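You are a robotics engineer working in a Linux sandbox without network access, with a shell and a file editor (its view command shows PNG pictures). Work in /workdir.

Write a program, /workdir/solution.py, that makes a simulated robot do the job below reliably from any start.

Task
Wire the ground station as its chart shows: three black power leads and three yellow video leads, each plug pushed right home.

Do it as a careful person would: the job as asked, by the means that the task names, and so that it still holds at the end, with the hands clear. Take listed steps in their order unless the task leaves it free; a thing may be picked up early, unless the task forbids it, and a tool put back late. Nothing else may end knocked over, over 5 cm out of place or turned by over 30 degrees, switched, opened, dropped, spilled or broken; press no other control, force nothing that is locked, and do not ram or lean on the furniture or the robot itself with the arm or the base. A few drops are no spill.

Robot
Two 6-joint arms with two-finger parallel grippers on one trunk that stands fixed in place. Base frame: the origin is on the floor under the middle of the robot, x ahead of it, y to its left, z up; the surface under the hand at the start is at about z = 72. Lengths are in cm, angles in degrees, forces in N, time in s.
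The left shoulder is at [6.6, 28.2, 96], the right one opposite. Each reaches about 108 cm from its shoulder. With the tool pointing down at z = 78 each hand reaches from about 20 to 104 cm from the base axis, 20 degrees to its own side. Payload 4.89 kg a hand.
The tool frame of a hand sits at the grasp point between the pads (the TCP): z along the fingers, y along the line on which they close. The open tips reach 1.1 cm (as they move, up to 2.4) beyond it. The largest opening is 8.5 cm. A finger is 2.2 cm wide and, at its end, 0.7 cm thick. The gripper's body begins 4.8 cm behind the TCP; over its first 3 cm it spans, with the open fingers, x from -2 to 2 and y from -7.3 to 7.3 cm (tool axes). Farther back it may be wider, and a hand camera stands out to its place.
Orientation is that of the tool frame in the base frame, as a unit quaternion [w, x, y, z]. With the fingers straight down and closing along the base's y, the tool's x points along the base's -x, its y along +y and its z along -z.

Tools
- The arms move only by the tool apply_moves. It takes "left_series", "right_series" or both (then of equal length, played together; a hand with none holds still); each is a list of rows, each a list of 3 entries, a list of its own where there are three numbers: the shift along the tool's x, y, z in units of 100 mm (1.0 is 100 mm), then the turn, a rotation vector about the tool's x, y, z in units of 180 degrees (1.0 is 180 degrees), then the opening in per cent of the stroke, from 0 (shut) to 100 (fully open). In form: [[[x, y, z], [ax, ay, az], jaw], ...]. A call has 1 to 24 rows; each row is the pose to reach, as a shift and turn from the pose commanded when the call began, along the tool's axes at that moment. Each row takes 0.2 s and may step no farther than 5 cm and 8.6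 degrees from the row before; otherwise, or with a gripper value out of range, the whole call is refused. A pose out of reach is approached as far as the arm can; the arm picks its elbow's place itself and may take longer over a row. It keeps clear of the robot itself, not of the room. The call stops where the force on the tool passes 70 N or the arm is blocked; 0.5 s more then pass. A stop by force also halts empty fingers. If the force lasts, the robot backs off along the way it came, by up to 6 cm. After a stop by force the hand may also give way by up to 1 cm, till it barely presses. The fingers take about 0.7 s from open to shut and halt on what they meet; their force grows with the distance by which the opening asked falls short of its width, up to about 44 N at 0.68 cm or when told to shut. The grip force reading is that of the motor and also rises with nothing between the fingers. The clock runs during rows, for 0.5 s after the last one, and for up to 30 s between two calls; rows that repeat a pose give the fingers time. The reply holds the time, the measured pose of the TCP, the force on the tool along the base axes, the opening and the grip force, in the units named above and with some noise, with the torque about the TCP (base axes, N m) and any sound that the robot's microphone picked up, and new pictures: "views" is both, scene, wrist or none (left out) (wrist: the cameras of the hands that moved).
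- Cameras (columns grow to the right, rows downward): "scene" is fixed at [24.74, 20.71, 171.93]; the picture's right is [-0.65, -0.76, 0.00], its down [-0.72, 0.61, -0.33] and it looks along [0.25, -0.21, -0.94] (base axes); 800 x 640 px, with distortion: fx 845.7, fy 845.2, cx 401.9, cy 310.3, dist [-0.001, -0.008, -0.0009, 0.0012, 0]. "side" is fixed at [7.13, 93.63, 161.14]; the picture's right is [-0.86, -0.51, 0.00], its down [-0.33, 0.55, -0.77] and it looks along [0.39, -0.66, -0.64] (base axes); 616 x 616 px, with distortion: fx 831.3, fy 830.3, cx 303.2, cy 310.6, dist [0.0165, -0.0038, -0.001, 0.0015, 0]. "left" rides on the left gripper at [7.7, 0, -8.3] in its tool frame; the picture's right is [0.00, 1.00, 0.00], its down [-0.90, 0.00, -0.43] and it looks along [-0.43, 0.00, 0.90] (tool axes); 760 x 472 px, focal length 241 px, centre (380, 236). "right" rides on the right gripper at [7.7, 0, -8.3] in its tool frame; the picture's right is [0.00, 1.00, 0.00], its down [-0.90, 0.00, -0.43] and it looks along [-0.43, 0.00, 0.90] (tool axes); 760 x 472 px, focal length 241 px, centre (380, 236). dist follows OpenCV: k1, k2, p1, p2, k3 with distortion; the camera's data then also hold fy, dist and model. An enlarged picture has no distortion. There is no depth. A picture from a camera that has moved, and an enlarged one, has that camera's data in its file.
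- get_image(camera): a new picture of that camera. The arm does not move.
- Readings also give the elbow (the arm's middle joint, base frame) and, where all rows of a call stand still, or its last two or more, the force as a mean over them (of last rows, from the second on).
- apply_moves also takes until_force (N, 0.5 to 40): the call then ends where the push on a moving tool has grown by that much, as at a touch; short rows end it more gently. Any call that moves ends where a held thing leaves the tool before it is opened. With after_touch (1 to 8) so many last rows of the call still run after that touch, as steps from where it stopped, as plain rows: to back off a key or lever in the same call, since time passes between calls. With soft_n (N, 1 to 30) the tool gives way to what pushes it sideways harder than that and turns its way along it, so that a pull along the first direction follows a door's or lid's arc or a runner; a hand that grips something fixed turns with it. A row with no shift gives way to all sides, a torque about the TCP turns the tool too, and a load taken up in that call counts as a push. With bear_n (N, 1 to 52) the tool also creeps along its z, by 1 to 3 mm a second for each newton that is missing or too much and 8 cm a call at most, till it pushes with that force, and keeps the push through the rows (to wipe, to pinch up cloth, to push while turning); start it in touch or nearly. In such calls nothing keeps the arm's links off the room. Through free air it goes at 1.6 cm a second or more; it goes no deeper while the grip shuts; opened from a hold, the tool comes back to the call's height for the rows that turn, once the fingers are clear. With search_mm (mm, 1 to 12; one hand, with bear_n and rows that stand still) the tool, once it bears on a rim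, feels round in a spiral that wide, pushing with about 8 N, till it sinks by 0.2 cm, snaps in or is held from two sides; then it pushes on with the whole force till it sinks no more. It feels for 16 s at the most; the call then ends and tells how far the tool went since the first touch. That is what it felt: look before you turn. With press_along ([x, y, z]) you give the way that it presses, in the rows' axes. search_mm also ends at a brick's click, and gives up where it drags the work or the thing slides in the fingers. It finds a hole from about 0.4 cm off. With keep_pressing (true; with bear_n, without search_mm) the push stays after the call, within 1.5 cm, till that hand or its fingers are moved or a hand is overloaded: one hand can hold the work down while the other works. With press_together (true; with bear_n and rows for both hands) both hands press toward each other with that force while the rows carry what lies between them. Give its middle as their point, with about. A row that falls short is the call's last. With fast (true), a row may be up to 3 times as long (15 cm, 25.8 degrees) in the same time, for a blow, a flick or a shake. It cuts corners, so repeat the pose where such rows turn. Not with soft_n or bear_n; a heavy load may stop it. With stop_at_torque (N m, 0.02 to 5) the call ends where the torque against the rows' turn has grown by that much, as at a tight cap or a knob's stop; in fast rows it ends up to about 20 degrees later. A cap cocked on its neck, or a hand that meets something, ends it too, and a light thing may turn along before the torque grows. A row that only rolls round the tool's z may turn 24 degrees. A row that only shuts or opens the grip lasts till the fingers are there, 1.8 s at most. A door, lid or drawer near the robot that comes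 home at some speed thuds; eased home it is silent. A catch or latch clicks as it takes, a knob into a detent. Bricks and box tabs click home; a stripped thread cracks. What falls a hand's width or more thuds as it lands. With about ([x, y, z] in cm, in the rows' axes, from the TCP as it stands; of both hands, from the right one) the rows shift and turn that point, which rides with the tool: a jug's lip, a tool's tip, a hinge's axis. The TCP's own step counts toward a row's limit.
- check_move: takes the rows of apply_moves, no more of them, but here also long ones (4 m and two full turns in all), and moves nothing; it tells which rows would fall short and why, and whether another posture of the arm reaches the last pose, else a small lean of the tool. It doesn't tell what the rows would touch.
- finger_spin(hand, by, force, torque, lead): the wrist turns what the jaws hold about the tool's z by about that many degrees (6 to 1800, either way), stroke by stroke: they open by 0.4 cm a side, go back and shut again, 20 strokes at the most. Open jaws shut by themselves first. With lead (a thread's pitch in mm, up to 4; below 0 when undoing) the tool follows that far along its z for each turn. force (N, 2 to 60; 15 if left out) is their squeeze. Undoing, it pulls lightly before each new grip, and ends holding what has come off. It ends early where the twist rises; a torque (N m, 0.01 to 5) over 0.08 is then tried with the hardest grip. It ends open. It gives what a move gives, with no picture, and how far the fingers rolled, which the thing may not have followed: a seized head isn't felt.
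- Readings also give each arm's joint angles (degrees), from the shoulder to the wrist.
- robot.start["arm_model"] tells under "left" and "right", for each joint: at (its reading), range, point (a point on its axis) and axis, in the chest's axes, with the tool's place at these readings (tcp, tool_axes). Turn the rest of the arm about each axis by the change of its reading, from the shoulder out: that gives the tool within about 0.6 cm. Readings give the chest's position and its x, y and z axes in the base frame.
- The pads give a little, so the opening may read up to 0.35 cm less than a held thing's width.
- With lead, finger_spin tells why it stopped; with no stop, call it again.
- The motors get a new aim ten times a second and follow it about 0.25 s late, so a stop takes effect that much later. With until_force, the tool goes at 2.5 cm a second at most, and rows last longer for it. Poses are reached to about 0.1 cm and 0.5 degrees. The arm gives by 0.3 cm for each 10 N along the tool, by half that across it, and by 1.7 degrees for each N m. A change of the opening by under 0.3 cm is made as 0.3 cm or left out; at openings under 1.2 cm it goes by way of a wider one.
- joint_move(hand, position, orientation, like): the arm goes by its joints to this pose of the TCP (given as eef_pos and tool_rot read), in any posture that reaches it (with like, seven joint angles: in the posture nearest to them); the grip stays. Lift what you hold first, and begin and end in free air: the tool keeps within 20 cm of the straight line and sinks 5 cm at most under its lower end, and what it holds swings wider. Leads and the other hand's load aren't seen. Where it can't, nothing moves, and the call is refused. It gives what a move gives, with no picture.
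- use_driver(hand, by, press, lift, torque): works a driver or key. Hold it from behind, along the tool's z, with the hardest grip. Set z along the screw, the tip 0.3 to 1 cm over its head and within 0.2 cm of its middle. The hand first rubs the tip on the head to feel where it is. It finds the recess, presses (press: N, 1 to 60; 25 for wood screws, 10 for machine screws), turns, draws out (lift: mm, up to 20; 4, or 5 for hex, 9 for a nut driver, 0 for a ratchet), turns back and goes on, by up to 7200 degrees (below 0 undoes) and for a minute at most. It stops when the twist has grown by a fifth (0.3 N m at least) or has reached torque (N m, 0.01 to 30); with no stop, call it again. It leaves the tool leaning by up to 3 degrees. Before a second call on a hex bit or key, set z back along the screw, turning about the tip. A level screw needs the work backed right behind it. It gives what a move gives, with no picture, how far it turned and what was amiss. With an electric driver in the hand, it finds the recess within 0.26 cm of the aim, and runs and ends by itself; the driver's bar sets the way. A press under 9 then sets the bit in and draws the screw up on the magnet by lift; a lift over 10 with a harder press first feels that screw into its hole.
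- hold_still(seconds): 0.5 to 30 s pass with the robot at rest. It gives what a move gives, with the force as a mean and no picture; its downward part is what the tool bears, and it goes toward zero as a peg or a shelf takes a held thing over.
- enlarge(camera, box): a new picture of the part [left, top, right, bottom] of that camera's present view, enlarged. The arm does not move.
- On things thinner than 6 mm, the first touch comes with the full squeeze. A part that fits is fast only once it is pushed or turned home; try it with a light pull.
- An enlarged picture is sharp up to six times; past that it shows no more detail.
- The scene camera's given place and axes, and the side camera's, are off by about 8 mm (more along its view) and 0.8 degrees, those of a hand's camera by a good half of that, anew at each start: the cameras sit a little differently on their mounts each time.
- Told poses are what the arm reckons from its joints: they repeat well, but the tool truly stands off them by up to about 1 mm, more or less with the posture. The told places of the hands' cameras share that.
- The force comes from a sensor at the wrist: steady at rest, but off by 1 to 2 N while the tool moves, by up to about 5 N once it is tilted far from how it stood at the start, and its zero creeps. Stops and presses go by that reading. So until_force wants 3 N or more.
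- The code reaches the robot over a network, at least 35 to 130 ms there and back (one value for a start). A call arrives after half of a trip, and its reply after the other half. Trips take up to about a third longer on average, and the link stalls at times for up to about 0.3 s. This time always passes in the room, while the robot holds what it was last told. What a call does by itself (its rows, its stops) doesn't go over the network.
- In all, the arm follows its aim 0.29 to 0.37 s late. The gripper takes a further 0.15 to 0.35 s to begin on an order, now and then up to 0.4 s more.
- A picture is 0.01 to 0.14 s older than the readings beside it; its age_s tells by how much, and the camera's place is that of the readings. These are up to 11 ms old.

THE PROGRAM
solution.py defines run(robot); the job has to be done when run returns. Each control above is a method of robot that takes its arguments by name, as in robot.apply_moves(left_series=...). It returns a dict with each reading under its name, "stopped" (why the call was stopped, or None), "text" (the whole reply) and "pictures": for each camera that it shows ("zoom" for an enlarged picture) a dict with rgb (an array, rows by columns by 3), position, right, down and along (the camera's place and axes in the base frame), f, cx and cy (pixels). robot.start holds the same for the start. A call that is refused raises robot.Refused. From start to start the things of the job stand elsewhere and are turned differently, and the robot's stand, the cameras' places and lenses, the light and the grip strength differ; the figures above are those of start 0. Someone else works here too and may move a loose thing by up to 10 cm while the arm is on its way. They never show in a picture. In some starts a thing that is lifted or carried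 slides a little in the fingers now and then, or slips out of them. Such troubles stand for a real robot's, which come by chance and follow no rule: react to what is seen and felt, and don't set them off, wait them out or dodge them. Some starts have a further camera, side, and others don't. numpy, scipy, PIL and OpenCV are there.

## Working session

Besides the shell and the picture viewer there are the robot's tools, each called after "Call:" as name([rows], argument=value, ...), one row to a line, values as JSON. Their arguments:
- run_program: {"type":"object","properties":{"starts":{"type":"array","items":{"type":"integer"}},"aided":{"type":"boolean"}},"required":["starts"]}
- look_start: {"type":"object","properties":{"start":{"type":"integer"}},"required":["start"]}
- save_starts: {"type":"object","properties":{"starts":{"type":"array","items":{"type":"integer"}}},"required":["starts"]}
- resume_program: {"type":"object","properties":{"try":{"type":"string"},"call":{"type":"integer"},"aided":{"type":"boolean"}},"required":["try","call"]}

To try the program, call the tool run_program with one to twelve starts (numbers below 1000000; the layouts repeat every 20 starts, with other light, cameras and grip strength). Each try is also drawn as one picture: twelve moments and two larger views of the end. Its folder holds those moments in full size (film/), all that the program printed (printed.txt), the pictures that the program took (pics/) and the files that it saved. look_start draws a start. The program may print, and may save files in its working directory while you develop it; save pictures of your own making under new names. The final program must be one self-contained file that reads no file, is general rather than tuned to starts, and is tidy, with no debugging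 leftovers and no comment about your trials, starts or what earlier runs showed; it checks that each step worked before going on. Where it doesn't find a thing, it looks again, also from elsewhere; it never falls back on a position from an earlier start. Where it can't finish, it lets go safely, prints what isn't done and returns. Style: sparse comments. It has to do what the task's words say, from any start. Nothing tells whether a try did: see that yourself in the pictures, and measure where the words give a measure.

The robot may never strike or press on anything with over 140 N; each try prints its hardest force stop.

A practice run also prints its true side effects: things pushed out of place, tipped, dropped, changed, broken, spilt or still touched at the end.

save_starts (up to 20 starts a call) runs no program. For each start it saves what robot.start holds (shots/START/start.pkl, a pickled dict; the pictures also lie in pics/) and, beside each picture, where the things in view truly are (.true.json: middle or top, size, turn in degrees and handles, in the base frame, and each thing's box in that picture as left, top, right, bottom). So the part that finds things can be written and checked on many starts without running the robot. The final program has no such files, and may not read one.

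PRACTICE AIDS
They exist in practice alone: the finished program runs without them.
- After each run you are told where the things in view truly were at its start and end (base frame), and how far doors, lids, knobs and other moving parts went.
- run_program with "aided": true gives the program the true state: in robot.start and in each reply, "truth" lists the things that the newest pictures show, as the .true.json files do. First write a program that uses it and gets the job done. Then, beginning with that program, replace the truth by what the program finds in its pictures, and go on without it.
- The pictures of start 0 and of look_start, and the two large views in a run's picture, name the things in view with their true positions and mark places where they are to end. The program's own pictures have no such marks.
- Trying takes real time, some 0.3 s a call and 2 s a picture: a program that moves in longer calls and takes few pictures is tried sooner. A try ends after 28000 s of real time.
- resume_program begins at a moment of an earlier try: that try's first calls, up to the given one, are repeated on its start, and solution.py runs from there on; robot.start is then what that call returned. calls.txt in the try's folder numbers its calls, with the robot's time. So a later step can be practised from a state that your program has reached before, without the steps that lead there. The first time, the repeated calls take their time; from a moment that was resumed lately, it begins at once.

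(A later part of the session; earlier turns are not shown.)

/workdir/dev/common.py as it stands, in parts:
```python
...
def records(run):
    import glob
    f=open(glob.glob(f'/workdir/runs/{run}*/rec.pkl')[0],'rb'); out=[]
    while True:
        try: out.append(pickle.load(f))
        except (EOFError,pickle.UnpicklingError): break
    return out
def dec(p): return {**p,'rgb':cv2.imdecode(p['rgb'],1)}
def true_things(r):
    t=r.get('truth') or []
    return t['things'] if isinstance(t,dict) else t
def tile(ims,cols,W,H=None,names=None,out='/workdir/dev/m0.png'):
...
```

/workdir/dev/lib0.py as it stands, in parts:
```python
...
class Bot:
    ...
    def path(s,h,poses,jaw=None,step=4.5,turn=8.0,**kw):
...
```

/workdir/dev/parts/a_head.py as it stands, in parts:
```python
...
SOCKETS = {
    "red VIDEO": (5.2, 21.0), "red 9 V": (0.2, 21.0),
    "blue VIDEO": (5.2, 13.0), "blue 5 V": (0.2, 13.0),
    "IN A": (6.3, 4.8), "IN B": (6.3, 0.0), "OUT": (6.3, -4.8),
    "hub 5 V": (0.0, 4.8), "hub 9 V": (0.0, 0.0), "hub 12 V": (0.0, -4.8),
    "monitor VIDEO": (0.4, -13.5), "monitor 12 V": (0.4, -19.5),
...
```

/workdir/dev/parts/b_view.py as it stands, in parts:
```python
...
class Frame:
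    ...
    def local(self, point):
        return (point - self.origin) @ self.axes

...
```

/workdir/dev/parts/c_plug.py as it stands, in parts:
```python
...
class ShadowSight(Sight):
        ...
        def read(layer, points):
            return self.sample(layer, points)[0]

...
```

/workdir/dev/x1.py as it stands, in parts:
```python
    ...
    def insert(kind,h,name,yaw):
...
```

```bash
cd /workdir; cat > dev/zh.py <<'E'
import sys,glob; sys.path.insert(0,'dev')
from common import *
exec(''.join(open('dev/parts/'+f).read() for f in('a_head.py','b_view.py')))
for d in sorted(glob.glob('runs/020*')+glob.glob('runs/023*')):
    R=records(d[5:]); cal=[r[3] for r in R if r[2]=='note:cal'][-1]; B=Frame(*cal['boards']['right']); H={}
    for n,tag,name,kw,r in R:
        for t in true_things(r):
            if 'plug' not in t['name'] or t['tilt']>12: continue
            c=np.array(t['centre']); l=B.local(c); home=76.8 if t['name'][0]=='p' else 76.6
            for k,p in SOCKETS.items():
                if np.hypot(*(l[:2]-p))<0.45 and c[2]<home+0.55:
                    s=(round(c[2]-home,1),round(t['foot_top_z'][1]-79.1,1),t['tilt']); h=H.setdefault(k,[])
                    if not h or h[-1][1][:2]!=s[:2]: h.append((n,s,tag))
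    for k,h in H.items():
        if any(s[0]>0 or s[1]>0 for _,s,_ in h): print(d[5:],k,[(n,float(s[0]),float(s[1]),s[2],t) for n,s,t in h])
E
python dev/zh.py; ls runs/028_start19946/pics | grep png | tr '\n' ' '
```

```text
020_start14 hub 5 V [(307, 0.0, 0.0, 0, 'seat'), (326, 0.1, 0.1, 7, 'rise')]
020_start14 blue 5 V [(321, 0.0, 0.0, 0, 'seat'), (326, 0.1, 0.1, 3, 'rise')]
020_start19 OUT [(241, 0.5, 0.6, 4, 'seat'), (254, 0.0, 0.0, 1, 'seat')]
020_start19 monitor VIDEO [(267, 0.0, 0.0, 3, 'seat'), (268, 0.0, 0.1, 3, 'seat'), (269, 0.0, 0.0, 1, 'release')]
020_start19 hub 5 V [(332, 0.0, 0.1, 4, 'seat'), (334, 0.1, 0.1, 4, 'release')]
020_start19 blue 5 V [(348, 0.0, 0.0, 1, 'seat'), (353, 0.1, 0.1, 6, 'rise')]
020_start20 hub 5 V [(307, 0.5, 0.5, 0, 'seat'), (308, 0.0, 0.0, 0, 'seat')]
020_start20 blue 5 V [(322, 0.2, 0.2, 4, 'seat'), (324, 0.2, 0.3, 5, 'release'), (340, 0.5, 0.6, 9, 'seat'), (407, 0.0, 0.0, 1, 'seat')]
020_start34 hub 5 V [(311, 0.0, 0.0, 0, 'seat'), (331, 0.1, 0.1, 5, 'rise')]
020_start34 blue 5 V [(326, 0.0, 0.0, 0, 'seat'), (331, 0.1, 0.1, 5, 'rise')]
020_start39 blue 5 V [(329, 0.1, 0.2, 6, 'seat'), (331, 0.2, 0.2, 6, 'release'), (335, 0.2, 0.3, 6, 'draw_out'), (345, 0.5, 0.6, 11, 'seat'), (438, 0.2, 0.2, 5, 'seat'), (449, 0.2, 0.3, 7, 'seat'), (459, 0.2, 0.2, 6, 'seat'), (469, 0.5, 0.6, 5, 'seat'), (470, 0.1, 0.1, 5, 'seat'), (542, 0.0, 0.0, 1, 'seat')]
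020_start5 hub 5 V [(317, 0.0, 0.0, 0, 'seat'), (350, 0.1, 0.1, 7, 'pinch')]
020_start5 blue 5 V [(332, 0.0, 0.0, 0, 'seat'), (351, 0.0, 0.1, 4, 'pinch'), (352, 0.1, 0.1, 3, 'pick')]
023_start20 hub 5 V [(316, 0.5, 0.5, 2, 'seat'), (317, 0.0, 0.0, 0, 'seat')]
023_start20 hub 9 V [(400, 0.5, 0.5, 1, 'seat'), (401, 0.0, 0.0, 1, 'seat')]
023_start20 hub 12 V [(477, 0.5, 0.5, 0, 'seat'), (478, 0.0, 0.0, 0, 'seat')]
023_start28 red 9 V [(419, 0.5, 0.5, 1, 'seat'), (420, 0.0, 0.0, 0, 'seat')]
023_start29 hub 12 V [(484, 0.5, 0.5, 0, 'seat'), (485, 0.0, 0.0, 0, 'seat')]
023_start30 red VIDEO [(262, 0.0, 0.0, 0, 'seat'), (420, 0.0, 0.1, 4, 'release'), (422, 0.0, 0.0, 1, 'rise')]
023_start30 blue 5 V [(416, 0.5, 0.5, 1, 'seat'), (417, 0.0, 0.0, 1, 'seat')]
023_start30 hub 12 V [(557, 0.5, 0.5, 0, 'seat'), (558, 0.0, 0.0, 0, 'seat')]
023_start32 monitor 12 V [(512, 0.5, 0.5, 1, 'seat'), (513, 0.0, 0.0, 0, 'seat')]
023_start33 blue 5 V [(336, 0.5, 0.5, 0, 'seat'), (337, 0.0, 0.0, 0, 'seat')]
023_start33 hub 9 V [(400, 0.0, 0.1, 3, 'seat'), (402, 0.1, 0.1, 3, 'release')]
023_start35 blue 5 V [(344, 0.5, 0.5, 0, 'seat'), (345, 0.0, 0.0, 0, 'seat')]
023_start35 hub 9 V [(407, 0.5, 0.5, 0, 'seat'), (408, 0.0, 0.0, 0, 'seat')]
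023_start35 red 9 V [(424, 0.0, 0.0, 2, 'seat'), (425, 0.0, 0.1, 3, 'seat')]
023_start35 hub 12 V [(515, 0.5, 0.5, 0, 'seat'), (516, 0.0, 0.0, 0, 'seat')]
023_start37 hub 5 V [(320, 0.5, 0.5, 1, 'seat'), (321, 0.0, 0.0, 0, 'seat'), (343, 0.1, 0.1, 4, 'rise'), (952, 0.0, 0.0, 1, 'seat')]
023_start37 blue 5 V [(338, 0.0, 0.0, 0, 'seat'), (343, 0.1, 0.1, 6, 'rise'), (969, 0.0, 0.0, 0, 'seat')]
023_start37 hub 9 V [(403, 0.5, 0.5, 1, 'seat'), (404, 0.0, 0.0, 0, 'seat'), (953, 0.0, 0.1, 3, 'release')]
023_start37 hub 12 V [(494, 0.5, 0.5, 2, 'seat'), (495, 0.0, 0.0, 2, 'seat')]
023_start39 IN B [(167, 0.4, 0.4, 4, 'seat'), (168, 0.0, 0.0, 2, 'seat')]
023_start39 hub 5 V [(327, 0.0, 0.0, 3, 'seat'), (328, 0.0, 0.1, 3, 'seat'), (329, 0.1, 0.1, 3, 'release')]
023_start39 blue 5 V [(343, 0.0, 0.0, 3, 'seat'), (344, 0.0, 0.1, 3, 'seat'), (419, 0.1, 0.1, 2, 'seat')]
023_start39 red 9 V [(425, 0.5, 0.5, 1, 'seat'), (426, 0.0, 0.0, 1, 'seat')]
023_start39 hub 12 V [(490, 0.0, 0.1, 4, 'seat'), (492, 0.1, 0.1, 4, 'release')]
023_start59 blue 5 V [(337, 0.5, 0.5, 0, 'seat'), (338, 0.0, 0.0, 0, 'seat')]
023_start59 hub 9 V [(400, 0.5, 0.5, 0, 'seat'), (401, 0.0, 0.0, 0, 'seat')]
000_left.png 000_right.png 000_scene.png 000_side.png 004_left.png 007_left.png 009_left.png 012_left.png 014_left.png 017_left.png 023_right.png 025_right.png 028_right.png 030_right.png 033_right.png 035_right.png 042_zoom.png 046_zoom.png 067_zoom.png 070_zoom.png 072_zoom.png 074_zoom.png 077_zoom.png 086_zoom.png 088_zoom.png 090_zoom.png 093_zoom.png 096_zoom.png 103_zoom.png 112_zoom.png 121_zoom.png 130_zoom.png 139_zoom.png 142_zoom.png 160_zoom.png 162_zoom.png 164_zoom.png 166_zoom.png 170_zoom.png 178_zoom.png 180_zoom.png 182_zoom.png 184_zoom.png 187_zoom.png 194_zoom.png 206_zoom.png 214_zoom.png 222_zoom.png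 229_zoom.png 233_zoom.png 249_zoom.png 251_zoom.png 254_zoom.png 256_zoom.png 259_zoom.png 266_zoom.png 268_zoom.png 270_zoom.png 273_zoom.png 276_zoom.png 282_zoom.png 291_zoom.png 298_zoom.png 307_zoom.png 315_zoom.png 318_zoom.png 334_zoom.png 336_zoom.png 338_zoom.png 340_zoom.png 343_zoom.png 351_zoom.png 353_zoom.png 355_zoom.png 357_zoom.png 360_zoom.png 366_zoom.png 376_zoom.png 383_zoom.png 393_zoom.png 398_zoom.png 406_zoom.png 408_zoom.png 424_zoom.png 426_zoom.png 428_zoom.png 430_zoom.png 433_zoom.png 440_zoom.png 442_zoom.png 444_zoom.png 446_zoom.png 449_zoom.png 456_zoom.png 466_zoom.png 474_zoom.png 483_zoom.png 489_zoom.png 492_zoom.png 510_zoom.png 515_zoom.png 519_zoom.png 535_zoom.png 537_zoom.png 539_zoom.png 541_zoom.png 544_zoom.png 551_zoom.png 553_zoom.png 555_zoom.png 559_zoom.png 561_zoom.png 563_zoom.png 565_zoom.png 568_zoom.png 575_zoom.png 583_zoom.png 590_zoom.png 599_zoom.png 
```

```bash
cd /workdir; python - <<'E'
import sys,glob; sys.path.insert(0,'dev')
from common import *
R=records('025_start106'); ims=[];names=[]
for n,tag,name,kw,r in R:
    if n in (359,367,370,373,389,393):
        for c,p in r['pictures'].items():
            im=dec(p)['rgb']
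            if c=='scene': im=im[170:480,200:700]
            ims.append(im); names.append(f'106 {n} {tag}')
for k in (393,398,406,408,489,492,510,515,519):
    ims.append(cv2.imread(f'runs/028_start19946/pics/{k}_zoom.png')[:,:,::-1]); names.append(f'19946 {k}')
tile(ims,4,480,names=names)
E
cat dev/fo.py; python dev/fo.py 025_start106 right 376 386; sed -n 440,480p runs/028_start19946/calls.txt | tr '\n' ';'
```

```text
import sys; sys.path.insert(0,'dev')
from common import *
exec(''.join(open('dev/parts/'+f).read() for f in('a_head.py','b_view.py')))
R=records(sys.argv[1]); cal=[r[3] for r in R if r[2]=='note:cal'][-1]; h=sys.argv[2]; B=Frame(*cal['boards'][h]); a,b=int(sys.argv[3]),int(sys.argv[4])
for n,tag,name,kw,r in R:
    if a<=n<=b and h+'_eef_pos' in r:
        print(n,tag,name,{k:(len(v) if 'series' in k else v) for k,v in kw.items() if k not in('press_along','box','camera')},B.local(np.array(r[h+'_eef_pos'])).round(2),np.round(r[h+'_force'],1),r[h+'_gripper_width'],str(r.get('stopped'))[:18])
376 pinch apply_moves {'right_series': 6, 'until_force': 6} [-15.66  13.58  -0.7 ] [0.2 0.3 1. ] 2.27 None
377 pinch apply_moves {'right_series': 1} [-15.66  13.57  -0.71] [0.1 0.2 1. ] 1.25 None
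378 pick apply_moves {'right_series': 2} [-15.67  13.6    1.83] [0.  0.5 0.4] 1.25 None
379 pick apply_moves {'right_series': 24, 'until_force': 5} [-15.28   8.46   5.76] [-0.5  0.7 -0.5] 1.25 None
380 pick apply_moves {'right_series': 24, 'until_force': 5} [-15.18   4.89   8.41] [-0.3  0.9  0.3] 1.25 stopped in row 10 
381 pick apply_moves {'right_series': 18} [-15.52  13.71   0.11] [0.1 0.3 0.9] 1.25 None
382 release apply_moves {'right_series': 1} [-15.52  13.71   0.11] [-0.1  0.4  1.1] 3.0 None
383 release apply_moves {'right_series': 2} [-15.56  13.71   5.68] [0.1 0.5 0.2] 3.0 None
384 rise apply_moves {'right_series': 24, 'until_force': 4.5} [-15.53  13.7   15.81] [ 0.1  0.1 -0.1] 3.0 None
385 rise apply_moves {'right_series': 9, 'until_force': 4.5} [-15.56  13.7   17.95] [0.  0.9 0.2] 3.0 None
386 attempt hold_still {'seconds': 1.0} [-15.56  13.7   17.93] [0.1 0.9 0. ] 3.0 None
440 982.9 s enlarge;441 984.9 s apply_moves;442 986.0 s apply_moves;443 987.8 s apply_moves;444 989.1 s apply_moves;445 990.1 s apply_moves;446 995.7 s apply_moves;447 1000.3 s apply_moves;448 1005.8 s apply_moves;449 1006.6 s apply_moves;450 1007.9 s apply_moves;451 1009.0 s apply_moves;452 1014.6 s apply_moves;453 1017.3 s apply_moves;454 1018.9 s hold_still;455 1024.7 s apply_moves;456 1026.6 s apply_moves;457 1026.6 s enlarge;458 1032.4 s apply_moves;459 1035.9 s apply_moves;460 1041.2 s apply_moves;461 1041.2 s enlarge;462 1046.3 s apply_moves;463 1052.0 s apply_moves;464 1056.7 s apply_moves;465 1056.7 s enlarge;466 1058.7 s apply_moves;467 1059.8 s apply_moves;468 1061.6 s apply_moves;469 1062.9 s apply_moves;470 1064.0 s apply_moves;471 1069.5 s apply_moves;472 1075.6 s apply_moves;473 1081.0 s apply_moves;474 1082.9 s apply_moves;475 1088.4 s apply_moves;476 1093.8 s apply_moves;477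 1098.7 s apply_moves;478 1099.8 s apply_moves;479 1103.3 s hold_still;480 1103.4 s enlarge;
```

View /workdir/dev/m0.png

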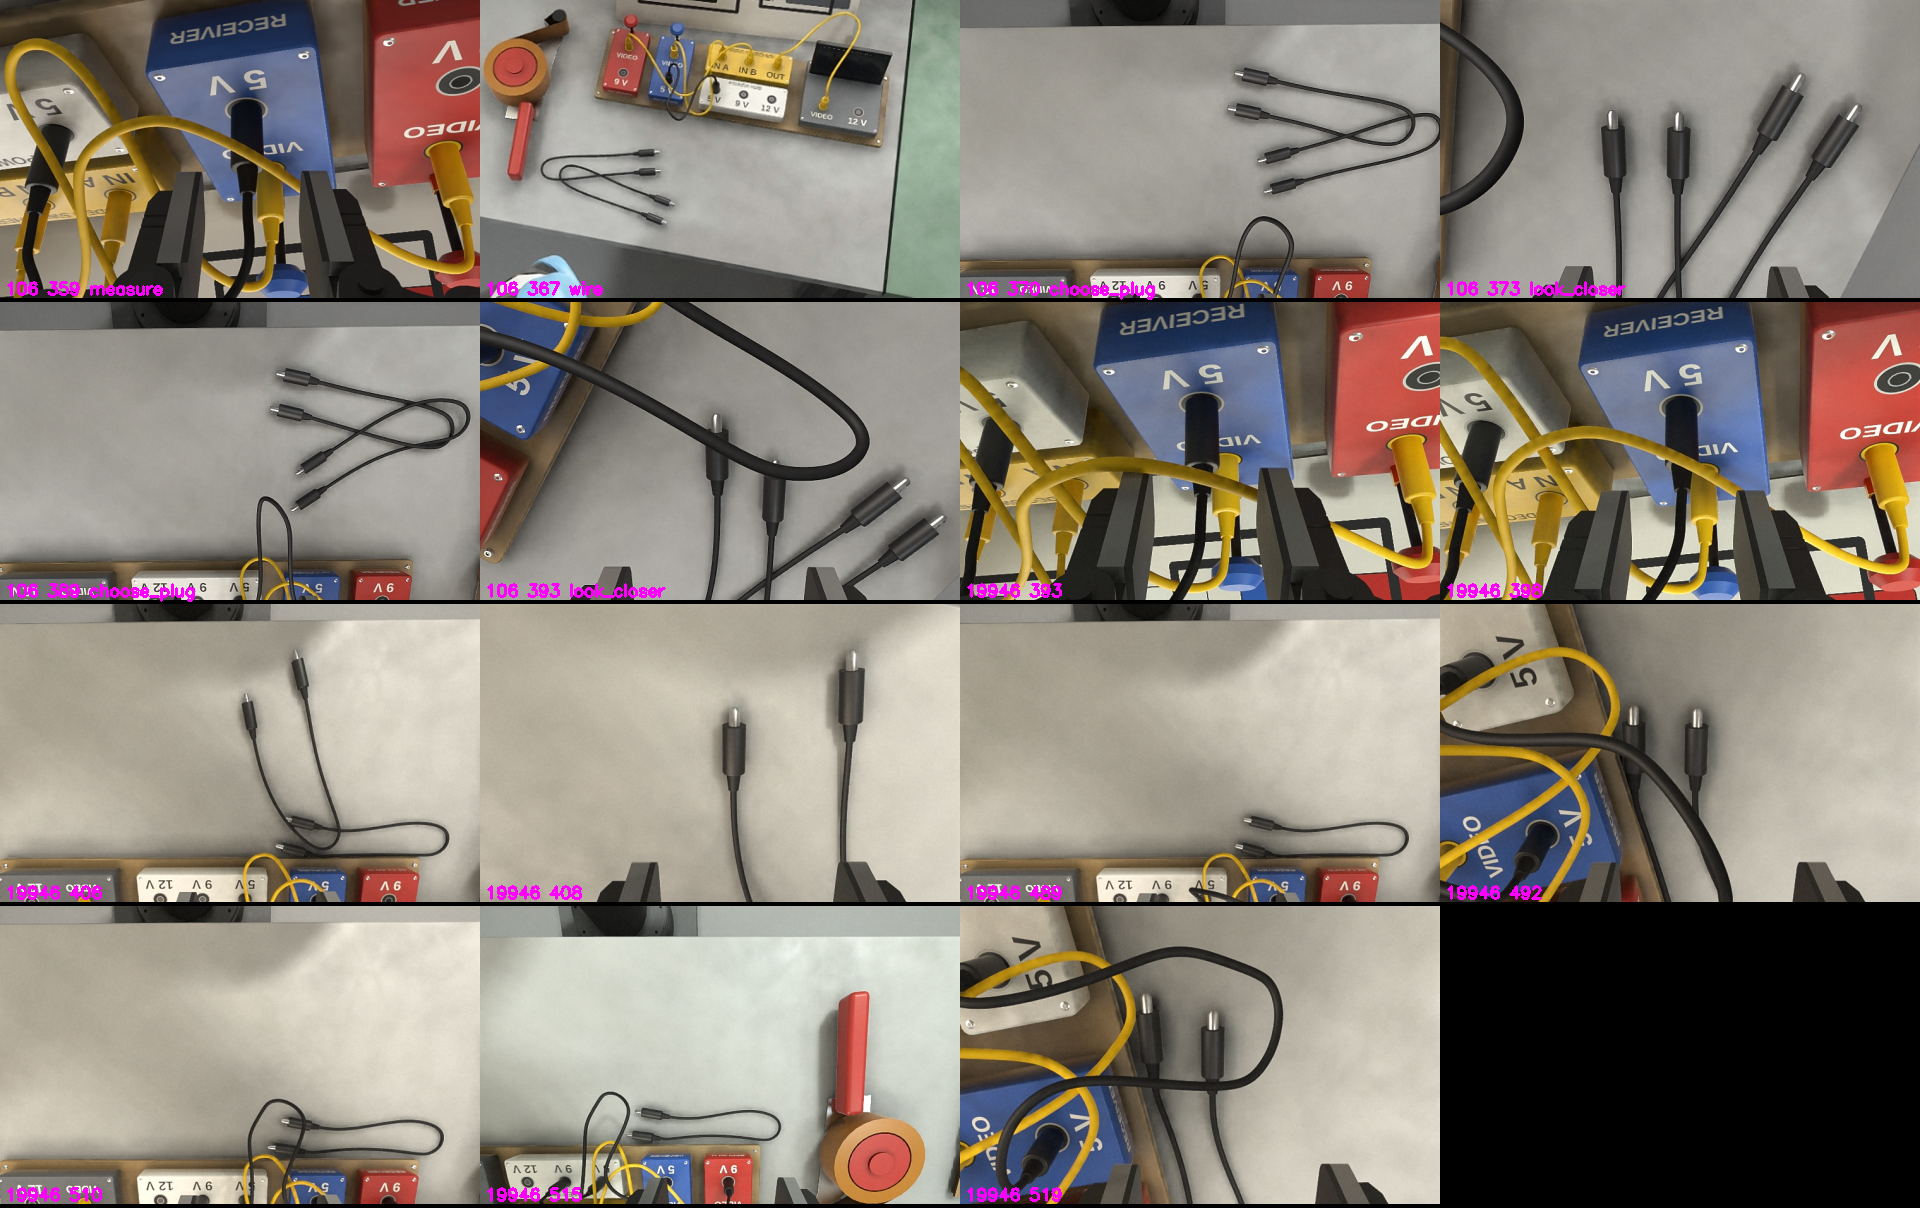

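```bash
cd /workdir && cmp solution.py dev/final_v1.py && echo same && cat dev/chk.py && ls && ls -d */028* 2>/dev/null | head -20
```

```text
same
import sys,glob; sys.path.insert(0,'dev')
from common import *
exec(''.join(open('dev/parts/'+f).read() for f in('a_head.py','b_view.py','c_board.py','c_plug.py')))
# hub 9 V place and the video lead missing from the truth list
R={201:((65.4,-0.5),1),203:((55.4,-10.5),2),204:((55.4,4.5),2),208:((70.4,4.5),2),209:((60.4,-0.5),1),212:((65.4,4.5),2),
   214:((65.4,-10.5),2),216:((55.4,-5.5),2),231:((55.4,-0.5),0),237:((65.4,9.5),1),226:((60.4,9.5),1),235:((65.4,-0.5),2)}
ims=[];names=[];ends=[]
for s,(o,k) in R.items():
    B=Frame([*o,75.4],0); pics=sorted(glob.glob(f'runs/027_start{s}/pics/*_zoom.png'))
    for nm in WIRING[k][1:3]:
        p=B.at(*SOCKETS[nm]); best=None
        for f in pics[::-1]:
            j=json.load(open(f[:-4]+'.json')); v=View({**j,'rgb':np.zeros((472,760,3))})
            if np.linalg.norm(v.place-p)<30 and (p-v.place)@v.axes[:,2]>3 and v.inside(v.project(np.array([p,p+2.6*UP])),25).all() and v.project(p)[1]<400: best=f; break
        v=View(loadpic(best)); u=v.project(p+1.3*UP).astype(int); w=int(v.focal[0]*3.2/np.linalg.norm(v.place-p))
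        im=v.rgb.copy(); cv2.drawMarker(im,tuple(v.project(p).astype(int).tolist()),(255,0,255),cv2.MARKER_CROSS,8,1)
        ims.append(cv2.resize(im[max(u[1]-w,0):u[1]+w,max(u[0]-w,0):u[0]+w],(300,300),interpolation=cv2.INTER_CUBIC)); names.append(f'{s} {nm} {best[-12:-9]}/{pics[-1][-12:-9]}')
    ends.append(cv2.imread(sorted(glob.glob(f'runs/027_start{s}/film/*'))[-1])[:,:,::-1])
tile(ims,6,300,300,names=names); tile(ends,3,640,400,names=list(R),out='dev/m1.png')
__pycache__
dev
pics
runs
shots
solution.py
start0
runs/028_start19946
runs/028_start255073
runs/028_start31427
runs/028_start4099
runs/028_start48300
runs/028_start530771
runs/028_start640884
runs/028_start66810
runs/028_start70317
runs/028_start7162
runs/028_start812358
runs/028_start90545
```

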